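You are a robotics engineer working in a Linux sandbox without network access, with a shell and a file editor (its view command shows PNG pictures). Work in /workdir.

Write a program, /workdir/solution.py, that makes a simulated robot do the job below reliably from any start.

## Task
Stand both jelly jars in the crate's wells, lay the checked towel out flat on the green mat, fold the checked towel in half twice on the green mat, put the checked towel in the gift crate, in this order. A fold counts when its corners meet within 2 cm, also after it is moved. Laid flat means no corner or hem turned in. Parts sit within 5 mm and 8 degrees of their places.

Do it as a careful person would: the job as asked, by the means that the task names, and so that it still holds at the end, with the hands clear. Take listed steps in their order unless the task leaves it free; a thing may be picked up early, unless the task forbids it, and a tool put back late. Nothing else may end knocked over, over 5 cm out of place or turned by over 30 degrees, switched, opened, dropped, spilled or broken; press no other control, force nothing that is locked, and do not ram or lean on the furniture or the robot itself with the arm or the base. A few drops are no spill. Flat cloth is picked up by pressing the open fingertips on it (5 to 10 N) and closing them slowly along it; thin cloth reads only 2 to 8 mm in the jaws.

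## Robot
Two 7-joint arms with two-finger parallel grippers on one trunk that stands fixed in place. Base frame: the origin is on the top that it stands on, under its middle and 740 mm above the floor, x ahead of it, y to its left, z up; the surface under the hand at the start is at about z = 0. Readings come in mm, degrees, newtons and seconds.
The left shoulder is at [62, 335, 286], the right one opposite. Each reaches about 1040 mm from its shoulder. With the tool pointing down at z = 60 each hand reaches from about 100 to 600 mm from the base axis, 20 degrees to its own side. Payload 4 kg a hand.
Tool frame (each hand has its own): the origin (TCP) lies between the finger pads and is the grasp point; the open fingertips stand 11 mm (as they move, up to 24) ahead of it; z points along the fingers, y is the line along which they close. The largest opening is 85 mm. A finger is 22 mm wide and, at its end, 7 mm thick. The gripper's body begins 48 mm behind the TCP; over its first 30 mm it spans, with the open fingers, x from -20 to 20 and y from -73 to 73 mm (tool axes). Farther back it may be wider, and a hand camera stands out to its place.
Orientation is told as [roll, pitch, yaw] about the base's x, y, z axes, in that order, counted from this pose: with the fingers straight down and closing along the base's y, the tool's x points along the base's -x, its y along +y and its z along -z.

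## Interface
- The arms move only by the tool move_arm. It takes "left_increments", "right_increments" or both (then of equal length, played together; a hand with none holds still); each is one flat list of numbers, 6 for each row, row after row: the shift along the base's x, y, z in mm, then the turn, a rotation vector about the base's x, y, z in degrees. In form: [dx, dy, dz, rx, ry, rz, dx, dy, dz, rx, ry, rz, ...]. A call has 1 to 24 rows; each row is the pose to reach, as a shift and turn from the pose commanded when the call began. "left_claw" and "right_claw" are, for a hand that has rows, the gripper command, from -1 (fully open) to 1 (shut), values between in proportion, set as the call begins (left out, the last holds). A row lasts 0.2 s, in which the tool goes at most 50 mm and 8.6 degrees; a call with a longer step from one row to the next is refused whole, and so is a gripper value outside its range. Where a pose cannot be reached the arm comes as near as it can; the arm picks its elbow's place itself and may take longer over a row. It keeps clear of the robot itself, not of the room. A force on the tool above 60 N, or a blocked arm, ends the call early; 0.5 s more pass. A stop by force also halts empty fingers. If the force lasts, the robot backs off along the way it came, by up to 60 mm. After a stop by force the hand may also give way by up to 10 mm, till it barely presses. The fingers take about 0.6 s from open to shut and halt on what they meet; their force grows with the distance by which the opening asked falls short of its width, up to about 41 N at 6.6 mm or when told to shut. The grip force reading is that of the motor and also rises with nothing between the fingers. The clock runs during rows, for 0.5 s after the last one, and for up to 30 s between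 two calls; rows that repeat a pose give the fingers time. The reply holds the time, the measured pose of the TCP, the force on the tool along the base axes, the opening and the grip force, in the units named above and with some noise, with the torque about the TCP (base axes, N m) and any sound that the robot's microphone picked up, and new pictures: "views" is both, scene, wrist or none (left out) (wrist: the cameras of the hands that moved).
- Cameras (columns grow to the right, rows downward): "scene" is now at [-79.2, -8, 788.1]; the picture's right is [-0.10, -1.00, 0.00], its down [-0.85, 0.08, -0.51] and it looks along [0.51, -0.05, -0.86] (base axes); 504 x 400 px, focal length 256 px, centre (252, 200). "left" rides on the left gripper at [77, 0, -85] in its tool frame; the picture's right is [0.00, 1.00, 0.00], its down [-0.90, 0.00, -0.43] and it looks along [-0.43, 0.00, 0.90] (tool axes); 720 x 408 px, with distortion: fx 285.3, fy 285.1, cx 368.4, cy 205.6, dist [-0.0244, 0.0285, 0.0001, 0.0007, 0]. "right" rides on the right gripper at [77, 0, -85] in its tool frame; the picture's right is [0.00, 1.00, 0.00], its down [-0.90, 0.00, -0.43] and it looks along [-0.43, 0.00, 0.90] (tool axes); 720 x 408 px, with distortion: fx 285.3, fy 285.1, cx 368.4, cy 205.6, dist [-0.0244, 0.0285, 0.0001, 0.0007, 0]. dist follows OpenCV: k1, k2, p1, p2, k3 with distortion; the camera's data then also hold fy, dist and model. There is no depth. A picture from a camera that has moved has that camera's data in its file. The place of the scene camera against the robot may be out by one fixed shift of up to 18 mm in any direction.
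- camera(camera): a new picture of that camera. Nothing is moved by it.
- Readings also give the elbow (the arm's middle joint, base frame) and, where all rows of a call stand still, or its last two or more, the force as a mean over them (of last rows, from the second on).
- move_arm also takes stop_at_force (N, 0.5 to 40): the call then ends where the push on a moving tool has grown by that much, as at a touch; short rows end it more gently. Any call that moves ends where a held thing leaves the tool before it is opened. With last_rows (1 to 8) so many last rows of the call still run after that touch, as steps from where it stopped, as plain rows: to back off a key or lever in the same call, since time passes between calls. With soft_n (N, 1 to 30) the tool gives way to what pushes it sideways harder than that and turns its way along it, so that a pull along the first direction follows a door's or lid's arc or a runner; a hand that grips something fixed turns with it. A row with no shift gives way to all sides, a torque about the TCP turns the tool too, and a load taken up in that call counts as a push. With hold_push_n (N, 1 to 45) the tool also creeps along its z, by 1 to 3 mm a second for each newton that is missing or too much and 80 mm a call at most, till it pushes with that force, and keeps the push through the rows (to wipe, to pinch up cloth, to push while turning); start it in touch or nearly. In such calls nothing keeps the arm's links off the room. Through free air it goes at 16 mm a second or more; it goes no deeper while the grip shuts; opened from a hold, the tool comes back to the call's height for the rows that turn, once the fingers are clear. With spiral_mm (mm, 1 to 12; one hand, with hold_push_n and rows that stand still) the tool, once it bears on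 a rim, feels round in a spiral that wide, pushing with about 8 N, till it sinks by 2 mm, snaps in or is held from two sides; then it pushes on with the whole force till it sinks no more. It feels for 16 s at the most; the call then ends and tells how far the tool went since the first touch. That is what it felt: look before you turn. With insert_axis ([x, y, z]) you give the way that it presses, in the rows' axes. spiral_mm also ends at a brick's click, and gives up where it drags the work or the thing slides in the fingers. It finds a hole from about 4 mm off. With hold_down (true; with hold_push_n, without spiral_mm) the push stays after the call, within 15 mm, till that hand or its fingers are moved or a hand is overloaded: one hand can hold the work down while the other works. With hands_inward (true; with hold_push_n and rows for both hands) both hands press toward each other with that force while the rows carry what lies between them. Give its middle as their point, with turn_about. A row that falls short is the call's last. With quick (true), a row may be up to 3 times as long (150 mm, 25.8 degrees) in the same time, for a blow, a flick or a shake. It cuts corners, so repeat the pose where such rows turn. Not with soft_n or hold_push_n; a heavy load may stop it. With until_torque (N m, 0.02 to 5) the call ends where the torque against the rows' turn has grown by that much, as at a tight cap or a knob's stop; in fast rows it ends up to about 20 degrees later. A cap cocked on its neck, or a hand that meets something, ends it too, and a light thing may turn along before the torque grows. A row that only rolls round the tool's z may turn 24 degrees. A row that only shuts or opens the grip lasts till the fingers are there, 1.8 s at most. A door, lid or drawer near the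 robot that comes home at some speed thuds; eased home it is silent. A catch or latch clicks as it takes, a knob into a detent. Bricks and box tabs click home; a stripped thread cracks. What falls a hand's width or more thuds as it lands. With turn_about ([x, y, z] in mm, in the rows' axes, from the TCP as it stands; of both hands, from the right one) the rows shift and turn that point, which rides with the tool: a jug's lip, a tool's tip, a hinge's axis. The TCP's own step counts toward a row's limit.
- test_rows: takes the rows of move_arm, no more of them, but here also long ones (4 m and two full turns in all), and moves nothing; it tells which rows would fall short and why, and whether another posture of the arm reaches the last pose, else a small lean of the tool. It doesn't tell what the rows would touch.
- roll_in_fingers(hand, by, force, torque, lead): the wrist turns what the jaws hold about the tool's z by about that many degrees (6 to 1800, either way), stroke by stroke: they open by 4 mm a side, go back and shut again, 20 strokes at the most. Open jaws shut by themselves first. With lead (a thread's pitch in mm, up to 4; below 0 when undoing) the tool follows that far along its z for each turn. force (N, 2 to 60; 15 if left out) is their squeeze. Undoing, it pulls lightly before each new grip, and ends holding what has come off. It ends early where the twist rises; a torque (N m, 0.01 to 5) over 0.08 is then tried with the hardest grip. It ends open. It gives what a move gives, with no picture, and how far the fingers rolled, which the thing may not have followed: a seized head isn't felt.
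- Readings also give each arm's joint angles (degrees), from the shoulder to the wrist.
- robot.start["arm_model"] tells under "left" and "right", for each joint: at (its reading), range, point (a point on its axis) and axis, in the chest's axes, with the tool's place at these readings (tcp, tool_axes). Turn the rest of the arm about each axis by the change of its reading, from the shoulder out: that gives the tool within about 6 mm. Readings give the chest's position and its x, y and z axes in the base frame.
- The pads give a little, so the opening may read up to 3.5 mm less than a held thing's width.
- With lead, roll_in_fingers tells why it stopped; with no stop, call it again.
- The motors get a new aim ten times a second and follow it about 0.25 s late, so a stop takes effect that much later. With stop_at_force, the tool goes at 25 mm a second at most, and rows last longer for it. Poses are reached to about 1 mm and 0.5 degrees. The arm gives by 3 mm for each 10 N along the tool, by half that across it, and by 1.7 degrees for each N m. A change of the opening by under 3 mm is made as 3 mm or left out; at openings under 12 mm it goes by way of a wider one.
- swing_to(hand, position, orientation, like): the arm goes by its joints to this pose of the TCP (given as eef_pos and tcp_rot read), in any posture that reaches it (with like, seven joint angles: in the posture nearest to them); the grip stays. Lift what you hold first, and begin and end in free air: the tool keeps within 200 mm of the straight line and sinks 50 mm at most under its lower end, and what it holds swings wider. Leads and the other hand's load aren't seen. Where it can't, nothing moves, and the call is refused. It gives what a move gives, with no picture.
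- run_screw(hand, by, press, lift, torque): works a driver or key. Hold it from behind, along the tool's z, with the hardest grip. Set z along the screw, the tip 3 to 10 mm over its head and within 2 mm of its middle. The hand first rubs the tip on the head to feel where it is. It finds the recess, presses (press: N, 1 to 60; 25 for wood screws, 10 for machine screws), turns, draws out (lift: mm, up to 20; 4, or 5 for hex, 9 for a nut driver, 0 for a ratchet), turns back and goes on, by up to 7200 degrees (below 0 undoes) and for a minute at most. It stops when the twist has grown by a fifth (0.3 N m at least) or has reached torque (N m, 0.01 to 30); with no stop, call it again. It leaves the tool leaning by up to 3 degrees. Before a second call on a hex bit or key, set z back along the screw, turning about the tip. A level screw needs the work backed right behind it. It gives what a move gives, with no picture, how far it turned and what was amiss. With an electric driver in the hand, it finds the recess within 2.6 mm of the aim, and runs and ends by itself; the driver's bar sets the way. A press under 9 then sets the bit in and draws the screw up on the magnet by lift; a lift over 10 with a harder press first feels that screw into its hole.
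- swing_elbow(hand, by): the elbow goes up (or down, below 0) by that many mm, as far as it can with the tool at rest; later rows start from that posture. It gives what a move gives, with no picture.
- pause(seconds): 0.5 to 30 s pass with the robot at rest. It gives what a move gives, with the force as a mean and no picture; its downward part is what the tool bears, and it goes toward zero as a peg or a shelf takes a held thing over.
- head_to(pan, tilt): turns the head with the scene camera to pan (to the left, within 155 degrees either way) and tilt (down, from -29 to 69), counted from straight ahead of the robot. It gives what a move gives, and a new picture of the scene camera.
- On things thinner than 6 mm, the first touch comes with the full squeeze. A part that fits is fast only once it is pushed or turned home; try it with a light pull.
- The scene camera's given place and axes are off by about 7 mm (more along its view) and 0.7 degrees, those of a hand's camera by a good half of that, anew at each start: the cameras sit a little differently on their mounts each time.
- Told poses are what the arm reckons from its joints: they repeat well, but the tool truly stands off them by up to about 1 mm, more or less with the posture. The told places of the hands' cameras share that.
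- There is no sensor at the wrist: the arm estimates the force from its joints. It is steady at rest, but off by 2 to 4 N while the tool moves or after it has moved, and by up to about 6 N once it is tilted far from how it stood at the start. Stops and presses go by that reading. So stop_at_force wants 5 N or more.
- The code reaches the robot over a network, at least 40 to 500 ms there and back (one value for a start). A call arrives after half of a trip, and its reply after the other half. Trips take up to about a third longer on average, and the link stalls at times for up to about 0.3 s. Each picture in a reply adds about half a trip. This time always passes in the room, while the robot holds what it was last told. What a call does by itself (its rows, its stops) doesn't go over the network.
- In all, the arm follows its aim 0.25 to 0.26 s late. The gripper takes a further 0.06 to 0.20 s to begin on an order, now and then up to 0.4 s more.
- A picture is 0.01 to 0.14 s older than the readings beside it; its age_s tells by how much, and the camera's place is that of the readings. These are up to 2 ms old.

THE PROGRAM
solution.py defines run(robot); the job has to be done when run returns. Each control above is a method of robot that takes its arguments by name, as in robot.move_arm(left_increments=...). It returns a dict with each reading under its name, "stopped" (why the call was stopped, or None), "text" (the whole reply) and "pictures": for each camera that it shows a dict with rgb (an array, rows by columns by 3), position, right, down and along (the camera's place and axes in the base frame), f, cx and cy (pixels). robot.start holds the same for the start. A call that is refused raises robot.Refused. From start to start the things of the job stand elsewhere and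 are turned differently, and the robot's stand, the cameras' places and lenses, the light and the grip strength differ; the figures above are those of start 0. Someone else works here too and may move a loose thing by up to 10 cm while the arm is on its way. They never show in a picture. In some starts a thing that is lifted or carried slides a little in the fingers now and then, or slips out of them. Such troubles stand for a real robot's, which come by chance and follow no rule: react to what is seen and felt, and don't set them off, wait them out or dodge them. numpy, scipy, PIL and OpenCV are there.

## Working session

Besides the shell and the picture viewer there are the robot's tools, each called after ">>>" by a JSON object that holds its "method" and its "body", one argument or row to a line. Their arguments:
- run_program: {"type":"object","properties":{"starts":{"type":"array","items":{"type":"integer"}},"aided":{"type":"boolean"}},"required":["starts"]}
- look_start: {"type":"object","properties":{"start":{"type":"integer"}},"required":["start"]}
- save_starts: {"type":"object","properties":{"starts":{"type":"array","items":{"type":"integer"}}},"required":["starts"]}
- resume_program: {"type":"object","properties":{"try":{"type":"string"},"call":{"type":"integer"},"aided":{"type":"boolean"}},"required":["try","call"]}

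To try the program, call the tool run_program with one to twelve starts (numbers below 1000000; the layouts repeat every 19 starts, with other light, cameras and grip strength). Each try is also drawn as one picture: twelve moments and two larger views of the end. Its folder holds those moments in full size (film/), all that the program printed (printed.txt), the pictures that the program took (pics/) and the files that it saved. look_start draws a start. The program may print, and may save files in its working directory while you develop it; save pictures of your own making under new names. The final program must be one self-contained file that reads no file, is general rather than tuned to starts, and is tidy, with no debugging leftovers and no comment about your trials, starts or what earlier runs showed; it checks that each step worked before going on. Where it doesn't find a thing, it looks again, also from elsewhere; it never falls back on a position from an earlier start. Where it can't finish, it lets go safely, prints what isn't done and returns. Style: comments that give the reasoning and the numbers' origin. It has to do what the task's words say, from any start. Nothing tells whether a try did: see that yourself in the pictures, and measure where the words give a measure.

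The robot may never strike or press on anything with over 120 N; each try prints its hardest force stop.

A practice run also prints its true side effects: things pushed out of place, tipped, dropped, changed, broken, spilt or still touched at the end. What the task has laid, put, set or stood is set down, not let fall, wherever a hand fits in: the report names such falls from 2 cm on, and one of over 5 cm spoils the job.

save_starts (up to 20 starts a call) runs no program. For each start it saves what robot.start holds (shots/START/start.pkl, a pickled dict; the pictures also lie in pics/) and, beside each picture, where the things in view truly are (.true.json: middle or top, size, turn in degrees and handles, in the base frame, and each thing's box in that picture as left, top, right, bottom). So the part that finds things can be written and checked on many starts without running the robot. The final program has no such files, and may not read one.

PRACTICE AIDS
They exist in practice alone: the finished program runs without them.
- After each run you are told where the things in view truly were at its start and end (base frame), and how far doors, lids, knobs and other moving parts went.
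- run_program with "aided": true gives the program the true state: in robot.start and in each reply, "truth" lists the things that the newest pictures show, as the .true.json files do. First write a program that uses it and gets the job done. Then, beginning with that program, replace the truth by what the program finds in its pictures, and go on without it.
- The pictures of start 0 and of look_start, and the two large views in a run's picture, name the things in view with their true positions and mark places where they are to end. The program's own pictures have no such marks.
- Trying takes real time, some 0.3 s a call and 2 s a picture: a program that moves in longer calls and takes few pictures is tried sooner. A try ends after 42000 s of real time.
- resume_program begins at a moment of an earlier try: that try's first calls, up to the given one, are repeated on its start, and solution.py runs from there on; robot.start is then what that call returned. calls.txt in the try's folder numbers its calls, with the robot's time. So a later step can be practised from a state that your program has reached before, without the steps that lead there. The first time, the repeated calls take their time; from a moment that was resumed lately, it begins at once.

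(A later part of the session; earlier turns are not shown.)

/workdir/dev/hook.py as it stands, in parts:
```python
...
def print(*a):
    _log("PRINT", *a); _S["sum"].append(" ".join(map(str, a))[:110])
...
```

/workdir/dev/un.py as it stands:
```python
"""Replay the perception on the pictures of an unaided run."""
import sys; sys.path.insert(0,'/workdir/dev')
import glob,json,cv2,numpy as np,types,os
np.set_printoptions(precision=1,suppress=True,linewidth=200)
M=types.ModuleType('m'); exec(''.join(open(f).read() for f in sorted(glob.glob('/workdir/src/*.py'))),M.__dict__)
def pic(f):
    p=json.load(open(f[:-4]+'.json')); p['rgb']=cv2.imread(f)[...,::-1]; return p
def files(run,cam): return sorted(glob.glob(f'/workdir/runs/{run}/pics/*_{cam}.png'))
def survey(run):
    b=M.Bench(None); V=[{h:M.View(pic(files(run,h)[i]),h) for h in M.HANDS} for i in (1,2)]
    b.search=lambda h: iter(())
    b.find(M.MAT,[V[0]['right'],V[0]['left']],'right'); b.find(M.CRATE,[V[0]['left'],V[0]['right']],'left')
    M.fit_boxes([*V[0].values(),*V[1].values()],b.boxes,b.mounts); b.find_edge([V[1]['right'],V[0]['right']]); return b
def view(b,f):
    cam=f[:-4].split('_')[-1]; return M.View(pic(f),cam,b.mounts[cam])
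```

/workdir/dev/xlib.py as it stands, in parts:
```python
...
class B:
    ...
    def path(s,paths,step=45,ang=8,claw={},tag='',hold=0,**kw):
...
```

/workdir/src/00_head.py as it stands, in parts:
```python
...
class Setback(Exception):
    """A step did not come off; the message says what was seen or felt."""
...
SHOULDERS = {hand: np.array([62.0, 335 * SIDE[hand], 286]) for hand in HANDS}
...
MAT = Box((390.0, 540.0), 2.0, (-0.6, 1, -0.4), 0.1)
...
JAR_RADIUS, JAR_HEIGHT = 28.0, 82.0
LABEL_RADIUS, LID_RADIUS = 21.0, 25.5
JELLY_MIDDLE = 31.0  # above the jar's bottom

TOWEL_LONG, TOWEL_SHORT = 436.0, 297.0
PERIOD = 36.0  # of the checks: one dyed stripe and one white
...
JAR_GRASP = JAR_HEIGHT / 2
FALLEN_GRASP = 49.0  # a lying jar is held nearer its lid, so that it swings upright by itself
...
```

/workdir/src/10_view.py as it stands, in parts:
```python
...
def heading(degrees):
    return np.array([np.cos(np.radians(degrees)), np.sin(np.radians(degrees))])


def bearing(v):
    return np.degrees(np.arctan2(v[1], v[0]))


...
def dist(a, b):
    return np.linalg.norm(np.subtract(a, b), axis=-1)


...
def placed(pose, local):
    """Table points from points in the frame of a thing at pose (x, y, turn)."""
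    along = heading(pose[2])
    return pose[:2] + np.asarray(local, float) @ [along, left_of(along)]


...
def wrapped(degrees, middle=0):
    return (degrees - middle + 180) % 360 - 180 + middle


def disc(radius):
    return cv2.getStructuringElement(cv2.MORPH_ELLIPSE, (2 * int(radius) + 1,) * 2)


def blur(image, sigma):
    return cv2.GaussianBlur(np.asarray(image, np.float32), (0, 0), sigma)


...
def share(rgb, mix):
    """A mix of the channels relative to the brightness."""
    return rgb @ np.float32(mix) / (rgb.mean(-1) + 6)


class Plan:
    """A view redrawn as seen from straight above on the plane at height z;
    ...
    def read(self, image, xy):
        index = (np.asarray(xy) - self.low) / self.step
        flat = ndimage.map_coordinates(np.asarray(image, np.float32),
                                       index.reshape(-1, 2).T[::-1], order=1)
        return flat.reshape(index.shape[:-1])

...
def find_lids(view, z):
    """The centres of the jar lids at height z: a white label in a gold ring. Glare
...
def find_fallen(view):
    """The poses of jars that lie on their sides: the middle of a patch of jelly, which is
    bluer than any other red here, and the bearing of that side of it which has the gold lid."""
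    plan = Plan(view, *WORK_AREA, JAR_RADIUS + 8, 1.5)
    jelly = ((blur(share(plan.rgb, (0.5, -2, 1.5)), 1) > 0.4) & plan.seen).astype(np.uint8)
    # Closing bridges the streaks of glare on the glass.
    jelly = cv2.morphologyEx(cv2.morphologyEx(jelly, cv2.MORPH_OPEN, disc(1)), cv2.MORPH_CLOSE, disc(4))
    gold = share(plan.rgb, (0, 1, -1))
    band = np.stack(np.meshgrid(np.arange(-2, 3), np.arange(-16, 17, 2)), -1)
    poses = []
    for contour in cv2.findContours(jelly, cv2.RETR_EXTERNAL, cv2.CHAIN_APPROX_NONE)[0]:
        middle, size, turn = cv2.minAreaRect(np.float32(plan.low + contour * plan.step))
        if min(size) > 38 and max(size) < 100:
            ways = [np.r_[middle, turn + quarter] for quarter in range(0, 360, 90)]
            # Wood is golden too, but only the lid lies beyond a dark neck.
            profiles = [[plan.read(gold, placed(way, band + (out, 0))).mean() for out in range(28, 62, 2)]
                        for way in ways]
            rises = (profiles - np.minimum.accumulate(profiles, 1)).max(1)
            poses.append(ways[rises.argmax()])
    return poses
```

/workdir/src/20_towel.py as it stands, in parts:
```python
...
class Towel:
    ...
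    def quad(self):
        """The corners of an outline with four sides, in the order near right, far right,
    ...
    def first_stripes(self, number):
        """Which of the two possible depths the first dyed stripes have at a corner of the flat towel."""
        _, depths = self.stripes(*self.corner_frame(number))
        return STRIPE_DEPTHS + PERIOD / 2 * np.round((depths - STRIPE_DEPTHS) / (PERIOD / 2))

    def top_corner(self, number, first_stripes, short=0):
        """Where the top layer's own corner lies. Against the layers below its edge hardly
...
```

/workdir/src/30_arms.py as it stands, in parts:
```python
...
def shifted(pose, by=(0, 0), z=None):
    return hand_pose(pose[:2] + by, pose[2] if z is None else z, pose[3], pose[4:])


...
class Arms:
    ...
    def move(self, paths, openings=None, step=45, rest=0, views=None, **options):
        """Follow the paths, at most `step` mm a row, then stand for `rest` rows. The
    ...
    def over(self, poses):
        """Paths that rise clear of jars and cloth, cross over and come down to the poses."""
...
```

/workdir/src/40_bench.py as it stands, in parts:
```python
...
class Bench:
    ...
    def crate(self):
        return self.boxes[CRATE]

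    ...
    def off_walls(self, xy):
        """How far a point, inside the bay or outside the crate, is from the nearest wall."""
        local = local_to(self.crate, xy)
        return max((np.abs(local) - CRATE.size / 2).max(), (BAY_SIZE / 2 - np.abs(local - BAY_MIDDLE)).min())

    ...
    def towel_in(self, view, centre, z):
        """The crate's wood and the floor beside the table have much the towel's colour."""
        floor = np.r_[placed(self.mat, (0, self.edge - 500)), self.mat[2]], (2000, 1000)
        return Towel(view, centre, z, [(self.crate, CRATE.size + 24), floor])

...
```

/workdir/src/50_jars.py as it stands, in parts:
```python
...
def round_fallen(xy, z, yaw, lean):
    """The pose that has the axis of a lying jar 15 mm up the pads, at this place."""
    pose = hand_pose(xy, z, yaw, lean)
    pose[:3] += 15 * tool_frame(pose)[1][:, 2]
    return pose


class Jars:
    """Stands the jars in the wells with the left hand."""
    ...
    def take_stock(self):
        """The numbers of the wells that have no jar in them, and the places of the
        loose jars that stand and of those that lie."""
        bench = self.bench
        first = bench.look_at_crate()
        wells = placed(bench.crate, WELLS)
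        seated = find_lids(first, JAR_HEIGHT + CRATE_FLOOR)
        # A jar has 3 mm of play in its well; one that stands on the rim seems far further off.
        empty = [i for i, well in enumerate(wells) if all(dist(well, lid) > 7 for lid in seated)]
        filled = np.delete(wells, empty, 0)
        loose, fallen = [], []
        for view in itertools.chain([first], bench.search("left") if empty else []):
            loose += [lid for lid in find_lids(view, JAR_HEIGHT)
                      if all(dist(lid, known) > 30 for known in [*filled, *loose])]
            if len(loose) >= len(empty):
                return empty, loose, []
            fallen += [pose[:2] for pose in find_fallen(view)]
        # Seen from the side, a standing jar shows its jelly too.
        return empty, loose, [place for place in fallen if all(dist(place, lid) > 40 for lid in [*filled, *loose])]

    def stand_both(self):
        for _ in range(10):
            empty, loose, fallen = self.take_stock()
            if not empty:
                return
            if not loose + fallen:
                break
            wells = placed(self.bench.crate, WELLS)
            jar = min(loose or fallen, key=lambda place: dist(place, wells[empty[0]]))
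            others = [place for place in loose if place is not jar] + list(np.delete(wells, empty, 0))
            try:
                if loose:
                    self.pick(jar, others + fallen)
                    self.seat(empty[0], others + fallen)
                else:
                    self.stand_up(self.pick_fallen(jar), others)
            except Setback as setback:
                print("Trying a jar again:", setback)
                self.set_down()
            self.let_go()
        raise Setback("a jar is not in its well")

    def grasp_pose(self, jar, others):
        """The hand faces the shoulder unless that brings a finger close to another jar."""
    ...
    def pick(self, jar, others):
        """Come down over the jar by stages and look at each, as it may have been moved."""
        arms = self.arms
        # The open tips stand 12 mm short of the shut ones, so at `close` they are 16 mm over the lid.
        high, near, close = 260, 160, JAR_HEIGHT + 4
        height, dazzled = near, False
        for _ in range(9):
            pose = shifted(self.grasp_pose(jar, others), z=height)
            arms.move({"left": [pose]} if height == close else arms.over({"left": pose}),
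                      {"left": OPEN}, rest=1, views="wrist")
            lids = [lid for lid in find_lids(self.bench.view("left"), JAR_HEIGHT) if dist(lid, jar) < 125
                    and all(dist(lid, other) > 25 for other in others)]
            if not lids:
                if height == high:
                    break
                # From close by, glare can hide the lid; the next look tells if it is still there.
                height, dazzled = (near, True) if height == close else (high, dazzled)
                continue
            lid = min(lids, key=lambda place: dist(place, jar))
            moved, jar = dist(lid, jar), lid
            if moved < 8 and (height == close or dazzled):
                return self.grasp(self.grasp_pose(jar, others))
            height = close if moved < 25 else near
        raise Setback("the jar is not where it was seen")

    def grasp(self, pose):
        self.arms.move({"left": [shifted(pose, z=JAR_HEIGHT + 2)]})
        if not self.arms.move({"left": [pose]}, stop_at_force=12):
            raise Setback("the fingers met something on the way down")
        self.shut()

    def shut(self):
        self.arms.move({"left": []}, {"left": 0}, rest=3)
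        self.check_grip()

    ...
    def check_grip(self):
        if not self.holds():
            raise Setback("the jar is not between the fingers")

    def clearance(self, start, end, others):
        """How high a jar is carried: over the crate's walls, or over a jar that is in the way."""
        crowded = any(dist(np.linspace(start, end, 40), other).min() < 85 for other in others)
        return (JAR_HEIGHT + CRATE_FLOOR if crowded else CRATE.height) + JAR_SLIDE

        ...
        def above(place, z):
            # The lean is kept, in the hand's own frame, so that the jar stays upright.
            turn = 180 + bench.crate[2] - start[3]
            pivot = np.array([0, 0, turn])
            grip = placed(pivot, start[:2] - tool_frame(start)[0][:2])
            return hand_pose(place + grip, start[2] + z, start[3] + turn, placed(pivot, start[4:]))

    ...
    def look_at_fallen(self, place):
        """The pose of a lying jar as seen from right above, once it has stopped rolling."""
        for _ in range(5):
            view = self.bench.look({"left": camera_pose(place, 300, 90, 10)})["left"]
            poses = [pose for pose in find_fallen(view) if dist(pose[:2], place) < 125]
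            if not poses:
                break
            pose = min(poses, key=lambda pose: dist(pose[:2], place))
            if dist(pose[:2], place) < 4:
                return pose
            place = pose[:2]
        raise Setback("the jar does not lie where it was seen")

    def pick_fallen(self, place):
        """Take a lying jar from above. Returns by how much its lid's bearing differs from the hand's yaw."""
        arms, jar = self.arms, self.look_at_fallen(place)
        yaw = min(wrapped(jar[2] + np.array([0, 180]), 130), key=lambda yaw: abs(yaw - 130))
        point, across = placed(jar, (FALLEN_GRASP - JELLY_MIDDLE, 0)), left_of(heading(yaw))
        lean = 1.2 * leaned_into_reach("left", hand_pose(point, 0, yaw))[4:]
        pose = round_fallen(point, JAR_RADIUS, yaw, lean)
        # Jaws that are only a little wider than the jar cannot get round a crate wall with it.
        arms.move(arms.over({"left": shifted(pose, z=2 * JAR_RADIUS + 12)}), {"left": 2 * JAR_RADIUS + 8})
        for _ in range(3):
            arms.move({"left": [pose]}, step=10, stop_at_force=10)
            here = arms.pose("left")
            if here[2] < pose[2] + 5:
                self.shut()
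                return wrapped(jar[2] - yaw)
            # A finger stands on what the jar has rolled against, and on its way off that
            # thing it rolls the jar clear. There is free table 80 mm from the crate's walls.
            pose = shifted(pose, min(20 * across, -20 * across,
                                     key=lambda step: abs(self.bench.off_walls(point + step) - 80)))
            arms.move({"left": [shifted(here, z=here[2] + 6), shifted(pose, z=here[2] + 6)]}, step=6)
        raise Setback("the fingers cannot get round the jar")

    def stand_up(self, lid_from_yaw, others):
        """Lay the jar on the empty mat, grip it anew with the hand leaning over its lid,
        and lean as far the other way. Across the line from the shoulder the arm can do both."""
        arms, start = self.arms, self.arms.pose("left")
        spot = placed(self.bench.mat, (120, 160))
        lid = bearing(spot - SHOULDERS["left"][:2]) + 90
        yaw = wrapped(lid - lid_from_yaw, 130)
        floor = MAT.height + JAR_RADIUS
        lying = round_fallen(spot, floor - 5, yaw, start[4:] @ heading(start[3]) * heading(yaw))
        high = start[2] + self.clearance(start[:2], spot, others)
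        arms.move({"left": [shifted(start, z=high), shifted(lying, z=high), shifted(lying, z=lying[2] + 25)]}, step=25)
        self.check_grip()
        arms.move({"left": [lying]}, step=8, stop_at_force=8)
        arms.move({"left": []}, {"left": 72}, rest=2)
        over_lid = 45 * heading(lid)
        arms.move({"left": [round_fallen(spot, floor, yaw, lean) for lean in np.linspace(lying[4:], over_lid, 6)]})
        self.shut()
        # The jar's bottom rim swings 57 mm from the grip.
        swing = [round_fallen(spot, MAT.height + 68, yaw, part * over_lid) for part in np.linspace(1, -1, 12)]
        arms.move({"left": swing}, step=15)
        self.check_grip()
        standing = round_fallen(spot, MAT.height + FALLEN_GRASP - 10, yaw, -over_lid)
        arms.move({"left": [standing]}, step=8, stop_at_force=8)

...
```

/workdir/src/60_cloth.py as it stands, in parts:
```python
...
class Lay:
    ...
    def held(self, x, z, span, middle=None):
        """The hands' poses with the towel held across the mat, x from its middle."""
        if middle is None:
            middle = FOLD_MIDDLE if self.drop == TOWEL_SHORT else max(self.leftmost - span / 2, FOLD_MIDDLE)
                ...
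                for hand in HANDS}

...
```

View /tmp/m.png

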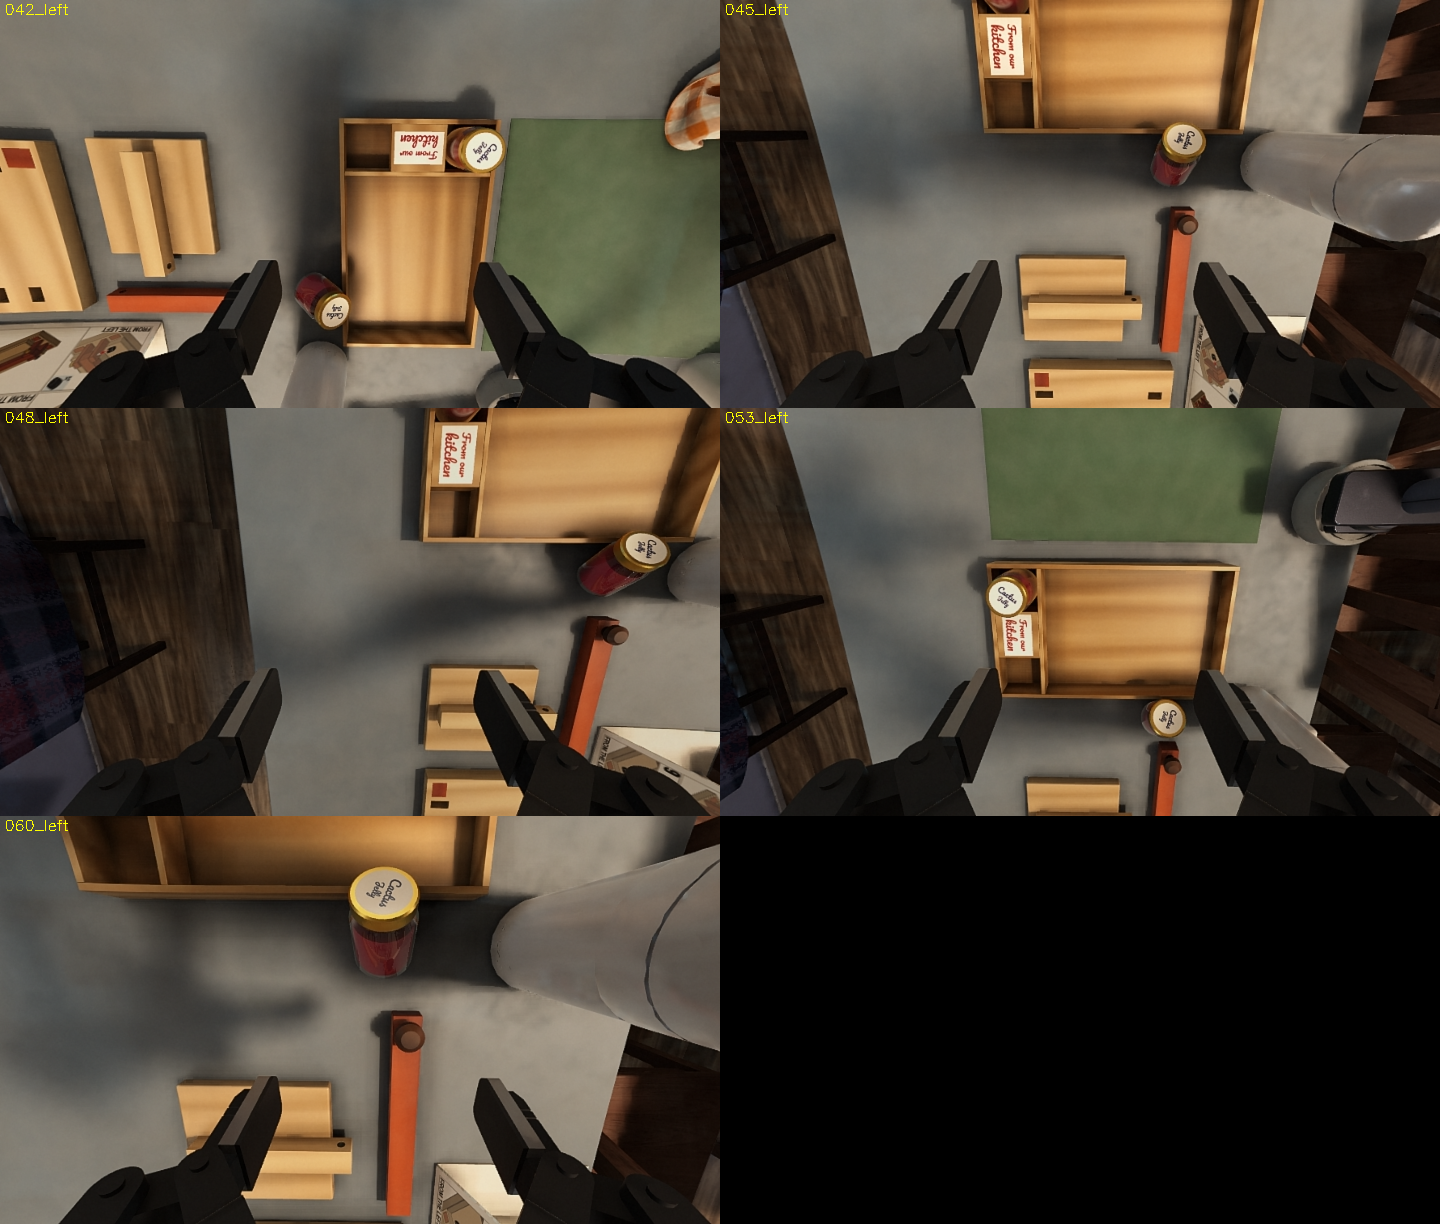

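```bash
cd /workdir; cat > /tmp/t.py <<'E'
import sys; sys.path.insert(0,'/workdir/dev')
from un import *
run='100_start310'; b=survey(run); print(b.crate)
for n in (42,45,48,50,53,56,58,60,81):
    v=view(b,f'/workdir/runs/{run}/pics/{n:03d}_left.png')
    plan=M.Plan(v,*M.WORK_AREA,36,1.5)
    jelly=((M.blur(M.share(plan.rgb,(0.5,-2,1.5)),1)>0.4)&plan.seen).astype(np.uint8)
    jelly=cv2.morphologyEx(cv2.morphologyEx(jelly,cv2.MORPH_OPEN,M.disc(1)),cv2.MORPH_CLOSE,M.disc(4))
    out=[]
    for c in cv2.findContours(jelly,cv2.RETR_EXTERNAL,cv2.CHAIN_APPROX_NONE)[0]:
        m,s,t=cv2.minAreaRect(np.float32(plan.low+c*plan.step))
        if min(s)>12: out.append((np.round(m),np.round(s),round(t)))
    print(n,v.place,out, [M.find_lids(v,z) for z in (60,68,75)])
E
python3 /tmp/t.py; cat dev/hook.py | head -60; cat dev/w0.py
```

```text
[302.7 184.3  -0.1]
42 [456.9 247.7 421.1] [(array([228., 335.]), array([35., 49.]), 47)] [[array([434.5, 105.2]), array([208. , 297.2])], [array([437.8, 110.8]), array([212., 297.])], [array([437.8, 111.2])]]
45 [333.1 275.7 432.7] [(array([226., 340.]), array([24., 42.]), 62)] [[array([215.8, 295.8])], [array([218.2, 295.5])], []]
48 [542.8 275.6 432.4] [(array([225., 332.]), array([48., 50.]), 45)] [[], [], []]
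50 [543.3  35.7 432.6] [(array([234., 314.]), array([12., 22.]), 72)] [[array([429.5, 121.5])], [array([432., 120.])], [array([434.2, 118.2])]]
53 [334.1  35.2 431.6] [] [[array([447.5, 120.2])], [array([445.5, 118.8])], [array([442.2, 119. ])]]
56 [333.6 476.2 431.8] [(array([222., 344.]), array([26., 45.]), 90)] [[], [], []]
58 [523.6 475.9 432.3] [(array([226., 347.]), array([20., 56.]), 87)] [[], [], []]
60 [228.9 327.7 302.9] [(array([223., 341.]), array([26., 36.]), 79)] [[array([219. , 293.8])], [], []]
81 [229.5 329.5 302.2] [(array([223., 340.]), array([30., 32.]), 90)] [[], [], []]


# ================================================================ development only
import builtins, json, time, traceback
np.set_printoptions(precision=1, suppress=True, linewidth=250)
_LOG = open("log.txt", "w")
_S = {"n": 0, "truth": {}, "sum": [], "t": 0, "k": 0, "t0": time.time(), "cap": 1e9}
def _log(*a): builtins.print(*a, file=_LOG, flush=True)
def print(*a):
    _log("PRINT", *a); _S["sum"].append(" ".join(map(str, a))[:110])
def _truth_line():
    t = _S["truth"].get("checked towel")
    if not t: return ""
    c = np.array(t["own_corners"], float); d = dist(c[:, None], c)
    return f"open {t['lies_open']} top {t['top_z']} own {c.astype(int).tolist()} d03 {d[0,3]:.0f} d12 {d[1,2]:.0f} d01 {d[0,1]:.0f} d23 {d[2,3]:.0f} dmax {d.max():.0f}"
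def note(*a):
    if a[0] == "towel":
        t = a[1]; tr = _S["truth"].get("checked towel", {}); _S["k"] += 1
        im = draw(t, tr.get("own_corners", []))
        cv2.putText(im, f"{_S['n']} a{t.area/436/297:.2f} {tr.get('lies_open','')}", (100, 130), 0, .6, (0, 255, 255), 2)
        cv2.imwrite(f"t{_S['k']:02d}_{_S['n']:03d}.png", im)
        _log("TOWEL", _S["n"], f"area {t.area/436/297:.2f}", _truth_line())
        c = np.array(tr.get("own_corners", np.zeros((4, 3))), float); d = dist(c[:, None], c)
        _S["sum"].append(f"{t.area/436/297:.2f}" + (f"[{d.max():.0f}]" if d[0, 3] + d[1, 2] < 150 and tr and _S["k"] > 1 else ""))
    else: _log("NOTE", *a)
class _Proxy:
    def __init__(s, robot):
        s.r, s.start, s.Refused = robot, robot.start, robot.Refused; s.arms = Arms(s); s.keep(robot.start)
    def keep(s, st):
        for t in st.get("truth") or []: _S["truth"][t["name"]] = t
    def __getattr__(s, name):
        def call(**k):
            import sys
            f = sys._getframe(1); names = []
            while f and len(names) < 4:
                names.append(f.f_code.co_name); f = f.f_back
            tag = ".".join([n for n in names if n not in ("move", "can_follow", "call", "run", "_run", "follow")][:2][::-1])
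            if time.time() - _S["t0"] > _S["cap"]: raise KeyError("wall cap")
            st = getattr(s.r, name)(**k); _S["n"] += 1
            if name == "test_rows":
                _log(_S["n"], "test", st["text"][:260]); return st
            s.keep(st)
            if "time" in st: s.arms.reading = st; _S["t"] = st["time"]
            opts = {a: (round(float(b), 2) if isinstance(b, float) else b) for a, b in k.items() if "increments" not in a and a != "views"}
            _log(_S["n"], tag, "t", _S["t"], opts or "", "STOP " + st["stopped"][:60] if st.get("stopped") else "",
                 *[f"{h[0]}:{s.arms.pose(h)} F{st[h+'_contact_force']} w{st[h+'_grip_width']} {np.round(st[h+'_torque'][:2], 2).tolist() if 'hold_push_n' in k else ''} q{np.array(st[h+'_joint angles'])[[0,1,2,4,6]].astype(int)}" for h in HANDS if h + "_increments" in k])
            for c, p in (st.get("pictures") or {}).items():
                cv2.imwrite(f"p{_S['n']:03d}_{tag.split('.')[-1]}_{c}.png", np.asarray(p["rgb"])[..., ::-1])
                json.dump({"cam": {a: np.array(b).tolist() for a, b in p.items() if a != "rgb"}, "truth": st.get("truth")},
                          open(f"p{_S['n']:03d}_{tag.split('.')[-1]}_{c}.json", "w"))
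            if st.get("pictures") and st.get("truth") and "look" not in tag and "try_move" not in tag and "pick" not in tag: _log("      ", _truth_line())
            return st
        return call
STARTS={(569,264):0,(537,324):1,(558,366):2,(414,348):3,(558,291):4,(276,435):5,(602,305):6,(473,343):7,(602,107):8,(477,364):9,(503,331):10,(503,233):11,(502,411):12,(398,402):13,(352,363):14,(379,381):15,(236,285):16,(469,362):16,(262,369):17,(502,362):18}
def which(robot):
    for t in robot.start.get('truth') or []:
        if 'jar' in t['name'] and tuple(int(v) for v in t['centre'][:2]) in STARTS: return STARTS[tuple(int(v) for v in t['centre'][:2])]
_run = run
def run(robot):
    t0 = time.time()
def resumed(mat, crate, left, right, edge=-298.5):
    def survey(self):
        self.boxes.update({MAT: np.array(mat), CRATE: np.array(crate)})
        self.mounts.update(left=np.array(left), right=np.array(right)); self.edge = edge
    Bench.survey = survey
    Jars.stand_both = lambda self: None
def begin(robot, where=(25, 8), z=3.0):
    arms = Arms(robot); bench = Bench(arms); cloth = Cloth(bench); bench.survey()
    towel = bench.towel_in(bench.view("right"), placed(bench.mat, where), z); note("towel", towel)
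    bench.park()
    return arms, bench, cloth, Folder(cloth, towel)
def setup(k):
    global DEV_VIEWS, DEV_SCENE
    DEV_VIEWS, DEV_SCENE = "wrist", "both"
    resumed([284.7,-270,0],[303,135.9,0],[-0.8,0.9,-3.3,0.2,-0.4,0],[-0.9,-0.2,5,-0.3,-0.1,-0.2])
def DEV_CHECK(limit):
    c = np.array(_S["truth"]["checked towel"]["own_corners"], float)
    if dist(c[:, None], c).max() > limit: raise Setback("corners apart")
```

```bash
cd /workdir; python3 - <<'E'
import re
p='src/10_view.py'; s=open(p).read()
s=s.replace('''    """The poses of jars that lie on their sides: the middle of a patch of jelly, which is
    bluer than any other red here, and the bearing of that side of it which has the gold lid."""''','''    """The poses of jars that lie on their sides: the middle of a patch of jelly, which is bluer
    than any other red here, the bearing of that side of it which has the gold lid, and its breadth."""''')
s=s.replace("if min(size) > 38 and max(size) < 100:","if min(size) > 18 and max(size) < 100:")
s=s.replace("poses.append(ways[rises.argmax()])","poses.append(np.r_[ways[rises.argmax()], min(size)])")
open(p,'w').write(s)
p='src/00_head.py'; s=open(p).read()
s=s.replace('''JELLY_MIDDLE = 31.0  # above the jar's bottom
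''','''JELLY_MIDDLE = 31.0  # above the jar's bottom
JELLY_LYING = 38.0  # the least breadth of jelly that a lying jar shows; a leaning one hides half under its lid
''')
open(p,'w').write(s)
p='src/50_jars.py'; s=open(p).read()
s=s.replace("fallen += [pose[:2] for pose in find_fallen(view)]","fallen += [pose[:2] for pose in self.fallen_in(view)]")
s=s.replace("poses = [pose for pose in find_fallen(view) if dist","poses = [pose for pose in self.fallen_in(view) if dist")
s=s.replace('''    def stand_both(self):''','''    def fallen_in(self, view):
        """The jars that lie, or that lean on the crate; they can do so within their height of a wall."""
        return [pose for pose in find_fallen(view)
                if pose[3] > JELLY_LYING or 0 < self.bench.off_walls(pose[:2]) < JAR_HEIGHT]

    def stand_both(self):''')
s=s.replace("self.stand_up(self.pick_fallen(jar), others)","self.stand_up(*self.pick_fallen(jar), others)")
s=s.replace('''        """Take a lying jar from above. Returns by how much its lid's bearing differs from the hand's yaw."""
        arms, jar = self.arms, self.look_at_fallen(place)
''','''        """Take a lying or leaning jar from above. Returns by how much its
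        lid's bearing differs from the hand's yaw, and whether it was lying."""
        arms, bench, jar = self.arms, self.bench, self.look_at_fallen(place)
        lies = jar[3] > JELLY_LYING
        if not lies:
            # A jar rolls until it leans square on the wall.
            jar[2] = min(bench.crate[2] + np.arange(0, 360, 90),
                         key=lambda way: bench.off_walls(jar[:2] + 20 * heading(way)))
''')
s=s.replace('''        pose = round_fallen(point, JAR_RADIUS, yaw, lean)
        # Jaws that are only a little wider than the jar cannot get round a crate wall with it.
        arms.move(arms.over({"left": shifted(pose, z=2 * JAR_RADIUS + 12)}), {"left": 2 * JAR_RADIUS + 8})
''','''        # Jaws that are only a little wider than a lying jar cannot get round a crate wall with it.
        height, top, play = (JAR_RADIUS, 2 * JAR_RADIUS, 8) if lies else (JAR_GRASP + 4, JAR_HEIGHT + 8, 24)
        pose = round_fallen(point, height, yaw, lean)
        arms.move(arms.over({"left": shifted(pose, z=top + 12)}), {"left": 2 * JAR_RADIUS + play})
''')
s=s.replace("return wrapped(jar[2] - yaw)","return wrapped(jar[2] - yaw), lies")
s=s.replace("key=lambda step: abs(self.bench.off_walls(point + step) - 80)","key=lambda step: abs(bench.off_walls(point + step) - 80)")
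old=s[s.index("    def stand_up("):s.index("        # The jar's bottom rim swings")]
new='''    def stand_up(self, lid_from_yaw, lies, others):
        """Lay the jar on the empty mat, grip it anew with the hand leaning over its lid,
        and lean as far the other way. Across the line from the shoulder the arm can do both.
        A jar that leaned is half way up already and needs no new grip."""
        arms, start = self.arms, self.arms.pose("left")
        spot = placed(self.bench.mat, (120, 160))
        lid = bearing(spot - SHOULDERS["left"][:2]) + 90
        yaw, over_lid = wrapped(lid - lid_from_yaw, 130), 45 * heading(lid)
        floor = MAT.height + JAR_RADIUS
        lying = round_fallen(spot, floor - 5, yaw, start[4:] @ heading(start[3]) * heading(yaw))
        high = start[2] + self.clearance(start[:2], spot, others)
        arms.move({"left": [shifted(pose, z=z) for pose, z in ((start, high), (lying, high), (lying, start[2] + 22))]},
                  step=25)
        self.check_grip()
        if lies:
            arms.move({"left": [lying]}, step=8, stop_at_force=8)
            arms.move({"left": []}, {"left": 72}, rest=2)
            arms.move({"left": [round_fallen(spot, floor, yaw, lean) for lean in np.linspace(lying[4:], over_lid, 6)]})
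            self.shut()
'''
s=s.replace(old,new)
s=s.replace('''        swing = [round_fallen(spot, MAT.height + 68, yaw, part * over_lid) for part in np.linspace(1, -1, 12)]
''','''        swing = [round_fallen(spot, MAT.height + 68, yaw, lean)
                 for lean in np.linspace(arms.pose("left")[4:], -over_lid, 12)]
''')
s=s.replace('''        standing = round_fallen(spot, MAT.height + FALLEN_GRASP - 10, yaw, -over_lid)''','''        standing = round_fallen(spot, MAT.height + JELLY_MIDDLE, yaw, -over_lid)''')
open(p,'w').write(s)
E
cat > /tmp/t.py <<'E'
import sys; sys.path.insert(0,'/workdir/dev')
from un import *
from multiprocessing import Pool
def f(run):
    b=survey(run); j=M.Jars(b); out=[]
    for fn in files(run,'left')[:(16 if '310' in run else 9)]:
        v=view(b,fn); l=M.find_lids(v,82)
        r=[p for p in j.fallen_in(v) if all(M.dist(p[:2],q)>40 for q in l)]
        if r: out.append((run,fn[-12:],r))
    return out
with Pool(6) as p:
    for o in p.map(f,[os.path.basename(d) for d in sorted(glob.glob('/workdir/runs/100_*'))]):
        for l in o: print(*l)
E
python3 /tmp/t.py; sed -n 60,90p dev/hook.py; grep -l lies_open dev/*.py; nproc
```

```text
100_start304 000_left.png [array([548.9, 254.7,  18.4,  42.2])]
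100_start304 013_left.png [array([457.5, 346.6, 160. ,  42.4])]
100_start304 015_left.png [array([450.4, 346.4, 148. ,  44.7])]
100_start304 029_left.png [array([437. , 112.3,  75.5,  42.5])]
100_start305 011_left.png [array([460.3, 364.3, 156.8,  45.1])]
100_start305 026_left.png [array([436.4, 114.4, 343.5,  39.1])]
100_start307 013_left.png [array([324.7, 403.5, 158.6,  45.4])]
100_start308 000_left.png [array([542.7, 278.6,  36. ,  47.6])]
100_start308 007_left.png [array([542.2, 276.8, 360. ,  25.5])]
100_start308 011_left.png [array([412.9, 377.6, 161.6,  52.7])]
100_start309 000_left.png [array([412.9, 352.7, 111.8,  36.2])]
100_start309 013_left.png [array([293.6, 428.9, 173.7,  40.7])]
100_start310 000_left.png [array([228.3, 332.1, 300.3,  20.6])]
100_start310 042_left.png [array([228.4, 335.1, 316.5,  34.5])]
100_start310 045_left.png [array([226. , 339.5, 241.9,  23.7])]
100_start310 048_left.png [array([225. , 332.3, 225. ,  47.7])]
100_start310 056_left.png [array([222. , 344.2,  90. ,  25.5])]
100_start312 000_left.png [array([595.1, 120.2, 296.6,  50.3])]
100_start312 020_left.png [array([398.8, 282.9, 143.1,  47.4])]
100_start315 000_left.png [array([268.5, 299.2, 270. ,  45. ]), array([489. , 218.3,  45. ,  45.6])]
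100_start315 007_left.png [array([278.9, 299.4, 309.3,  34.9])]
100_start315 008_left.png [array([284.6, 301.4, 140.5,  20.1])]
100_start315 013_left.png [array([285.4, 312.5, 169.7,  49.1])]
100_start315 015_left.png [array([325.8, 301.1, 256. ,  21.8])]
100_start315 016_left.png [array([286.4, 313. , 170.5,  49.8])]
100_start315 017_left.png [array([283.4, 308. , 153.4,  49. ])]
100_start320 000_left.png [array([241.7, 270.3, 288.4,  18.5])]
100_start320 007_left.png [array([258.8, 280.5, 270. ,  19.5])]
100_start320 026_left.png [array([386. ,  56.3,  57.4,  49.5])]
100_start322 000_left.png [array([322.4, 367.6, 176.6,  24.8])]
100_start322 007_left.png [array([323.8, 368.3, 223.2,  37.9])]
100_start322 008_left.png [array([323.6, 367.9,  45. ,  24.4])]
100_start322 015_left.png [array([343.5, 383.2, 360. ,  43.5])]
100_start322 028_left.png [array([325.2, 369. ,  50.5,  24.3])]
    t0 = time.time()
    try:
        setup(which(robot))
        _run(_Proxy(robot))
    except Exception:
        _log(traceback.format_exc()); _S["sum"].append(traceback.format_exc().strip().split("\n")[-1][:150])
    builtins.print(" | ".join(_S["sum"]), f"| sim {_S['t']:.0f}s wall {time.time()-t0:.0f}s")
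def resumed(mat, crate, left, right):
    def survey(self):
        self.boxes.update({MAT: np.array(mat), CRATE: np.array(crate)})
        self.mounts.update(left=np.array(left), right=np.array(right))
    Bench.survey = survey
    Jars.stand_both = lambda self: None
dev/e4.py
dev/hook.py
dev/m4.py
dev/tseg.py
dev/ttow.py
dev/ylib.py
2
```

```bash
cd /workdir; python3 - <<'E'
p='src/50_jars.py'; s=open(p).read()
s=s.replace("MAT.height + JELLY_MIDDLE, yaw, -over_lid)","MAT.height + FALLEN_GRASP - 20, yaw, -over_lid)")
s=s.replace('''                if loose:
                    self.pick(jar, others + fallen)
                    self.seat''','''                if loose and self.pick(jar, others + fallen):
                    self.seat''')
s=s.replace('''        """Come down over the jar by stages and look at each, as it may have been moved."""''','''        """Come down over the jar by stages and look at each, as it may have
        been moved. Returns whether a jar was standing there and is now held."""''')
s=s.replace('''                return self.grasp(self.grasp_pose(jar, others))
            height = close if moved < 25 else near
        raise Setback("the jar is not where it was seen")''','''                self.grasp(self.grasp_pose(jar, others))
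                return True
            height = close if moved < 25 else near
        return False''')
s=s.replace('raise Setback("the jar does not lie where it was seen")','raise Setback("the jar is not where it was seen")')
open(p,'w').write(s)
E
cat dev/ylib.py | head -50; cat dev/m4.py | head -40; ls runs | sed 's/_start.*//' | uniq -c | tail -32 | tr '\n' ' '
```

```text
import numpy as np, time, pickle, json
from scipy.spatial.transform import Rotation as Rot
R0=np.diag([-1.,1,-1]); TIP=26.
HANDS=('left','right'); SH={'left':np.array([62.,335,286]),'right':np.array([62.,-335,286])}
LOG=open('log.txt','w')
def log(*a):
    print(*a,file=LOG,flush=True)
np.set_printoptions(precision=1,suppress=True,linewidth=200)
def unit(v): v=np.array(v,float); return v/np.linalg.norm(v)
def dirv(a): return np.array([np.cos(np.radians(a)),np.sin(np.radians(a))])
def ang(v): return np.degrees(np.arctan2(v[1],v[0]))
def P(xy,z,yaw,lean=(0,0)): return np.array([xy[0],xy[1],z,yaw,lean[0],lean[1]],float)
def frame(q):
    R=(Rot.from_rotvec([-q[5],q[4],0],degrees=True)*Rot.from_euler('z',q[3],degrees=True)).as_matrix()@R0
    return q[:3]-TIP*R[:,2],R
def eye(pos,yaw,pitch):
    q=P([0,0],0,yaw,pitch*dirv(yaw)); p,R=frame(q); q[:3]+=np.array(pos)-(p+R@[77,0,-85]); return q
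def claw_for(w): return float(np.clip(1-2*w/85,-1,1))
class B:
    def __init__(s,robot):
        s.r=robot; s.st=robot.start; s.n=0; s.truth={}; s.note(robot.start)
    def note(s,st):
        for t in st.get('truth',[]): s.truth[t['name']+('_top' if t['name']=='gift crate' and 'top' in t else '')]=t
    def tcp(s,h): return np.array(s.st[h+'_eef_pos'],float), Rot.from_euler('xyz',s.st[h+'_tcp_rot'],degrees=True).as_matrix()@R0
    def pose(s,h):
        p,R=s.tcp(h); u=-R[:,2]; t=np.degrees(np.arccos(np.clip(u[2],-1,1))); l=t*u[:2]/max(1e-9,np.hypot(*u[:2]))
        Y=Rot.from_rotvec([l[1],-l[0],0],degrees=True).as_matrix()@R@R0
        mid=130 if h=='left' else -130
        return P(p+TIP*R[:,2],(p+TIP*R[:,2])[2],(ang(Y[:,0])-mid+180)%360-180+mid,l)
    def upd(s,st,tag=''):
        s.st=st; s.n+=1; s.note(st)
        log(s.n,tag,'t',st['time'],(st['stopped'] or '')[:90],*[f"{h[0]}:{s.pose(h)} F{st[h+'_contact_force']} w{st[h+'_grip_width']}" for h in HANDS], 'wall',round(time.time()%100000))
        if st.get('pictures'):
            t=s.truth['checked towel']; log('     towel',np.array(t['own_corners']).astype(int).tolist(),t['lies_open'],'top',t['top_z'],{k:v for k,v in t.items() if k not in('name','own_corners','lies_open','top_z','centre','corners')}, 'outline',np.array(t['corners']).astype(int).tolist())
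            for c,p in st['pictures'].items():
                import cv2
                cv2.imwrite(f'p{s.n:03d}_{tag}_{c}.png',p['rgb'][...,::-1])
                json.dump({'cam':{k:np.array(v).tolist() for k,v in p.items() if k!='rgb'},'truth':st.get('truth')},open(f'p{s.n:03d}_{tag}_{c}.json','w'))
        return st
    def corners(s): return np.array(s.truth['checked towel']['own_corners'],float)
    def move(s,paths,step=45,turn=7.5,w={},tag='',hold=0,views=None,**kw):
        paths={h:np.vstack([s.pose(h)]+[np.array(q) for q in way]) for h,way in paths.items()}
        L=max(len(v) for v in paths.values())
        paths={h:np.vstack([v]+[v[-1]]*(L-len(v))) for h,v in paths.items()}
        rows={h:[] for h in paths}
        for i in range(L-1):
            n=1
            for v in paths.values():
                d=v[i+1]-v[i]; a=np.hypot(d[3],np.hypot(d[4],d[5]))
                n=max(n,int(np.ceil((np.linalg.norm(d[:3])+TIP*np.radians(np.hypot(d[4],d[5])))/step)),int(np.ceil(a/turn)))
import sys; sys.path.insert(0,'/workdir/dev'); from mock import *
m=load()
for k in [0,1,3,9,14,5,10,15,4,7,11,6]:
    r=Mock(k); M=np.array([t for t in r.start['truth'] if 'mat' in t['name']][0]['top'])
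    def hook(s,st,kw):
        if kw.get('right_claw')==m.claw_for(60) and kw.get('views'):
            s.c=getattr(s,'c',0)+1
            import copy; T=copy.deepcopy(st['truth']); t=[t for t in T if 'towel' in t['name']][0]
            x0=-115 if s.c<3 else 185
            t['own_corners']=(M+[[185,-195,0],[x0,-195,0],[x0,255,0],[185,255,0]]).tolist(); t['lies_open']=.5*s.c; st['truth']=T
    r.hook=hook; print('start',k); m.run(r); print('time',r.st['time'])
      1 069       1 070       1 071      12 072       1 073       1 074       1 075       1 076       1 077       1 078       1 079       1 080       1 081       1 082       1 083       1 084       1 085      12 086      12 087       1 088       1 089       1 090       1 091       1 092       1 093       1 094       1 095      12 096      12 097       1 098      12 099      12 100 
```

```bash
cd /workdir; cat /tmp/a.py; python3 - <<'E'
import sys; sys.path.insert(0,'/workdir/dev')
from un import *
run='100_start309'; b=survey(run); ims=[]
for n in (282,308,334):
    v=view(b,f'/workdir/runs/{run}/pics/{n:03d}_right.png'); t=b.towel_in(v,M.placed(b.mat,(25,8)),3.0)
    q=t.quad(); row=[]
    print(n,[round(M.dist(t.line,c).min(),1) for c in q],[round(M.dist(t.line, t.top_corner(k, t.first_stripes(k))).min(),1) for k in range(4)])
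    for c in q:
        P=M.Plan(v,c-40,c+40,3,0.3); row.append(P.rgb[:266,:266,::-1].astype(np.uint8))
    ims.append(np.hstack(row))
cv2.imwrite('/tmp/m.png',np.vstack(ims))
E
```

```text
import sys; sys.path.insert(0,'/workdir/dev')
from un import *
run=sys.argv[1]; b=survey(run); ims=[]
for f in files(run,'right')[3:]:
    v=view(b,f); t=b.towel_in(v,b.mat[:2]+(150,0),3.)
    if t.area<5000 or t.cut.any(): continue
    P=M.Plan(v,(130,-520),(680,90),3.,2.4); im=P.rgb[...,::-1].astype(np.uint8).copy()
    for tip in t.tips(): cv2.circle(im,tuple(int(x) for x in (tip.point-P.low)/P.step),4,(255,0,0) if tip.quality>.7 else (0,0,0),1)
    im=np.ascontiguousarray(im.transpose(1,0,2)[::-1,::-1]); n=f.split('/')[-1][:3]
    sl=M.Cloth(b).can_slide(t)
    cv2.putText(im,f'{n} {t.area/436/297:.2f} {"S" if sl else ""}',(2,14),0,.5,(0,255,255),2); ims.append(im)
    print(n,round(t.area/436/297,2),sl,np.array(t.misfit((297,436))),M.local_to(b.mat,t.quad()).round().astype(int).tolist(),round(t.hemmed(),2),[round(x.quality,1) for x in t.tips()])
while len(ims)%7: ims.append(ims[0]*0)
cv2.imwrite('/tmp/m.png',np.vstack([np.hstack(ims[i:i+7]) for i in range(0,len(ims),7)]))
282 [np.float64(13.9), np.float64(3.3), np.float64(3.0), np.float64(4.3)] [np.float64(10.6), np.float64(3.5), np.float64(1.9), np.float64(3.1)]
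308 [np.float64(13.2), np.float64(3.4), np.float64(2.1), np.float64(4.3)] [np.float64(9.8), np.float64(2.9), np.float64(3.1), np.float64(2.9)]
334 [np.float64(10.8), np.float64(3.3), np.float64(2.9), np.float64(5.2)] [np.float64(13.1), np.float64(2.3), np.float64(3.5), np.float64(3.9)]
```

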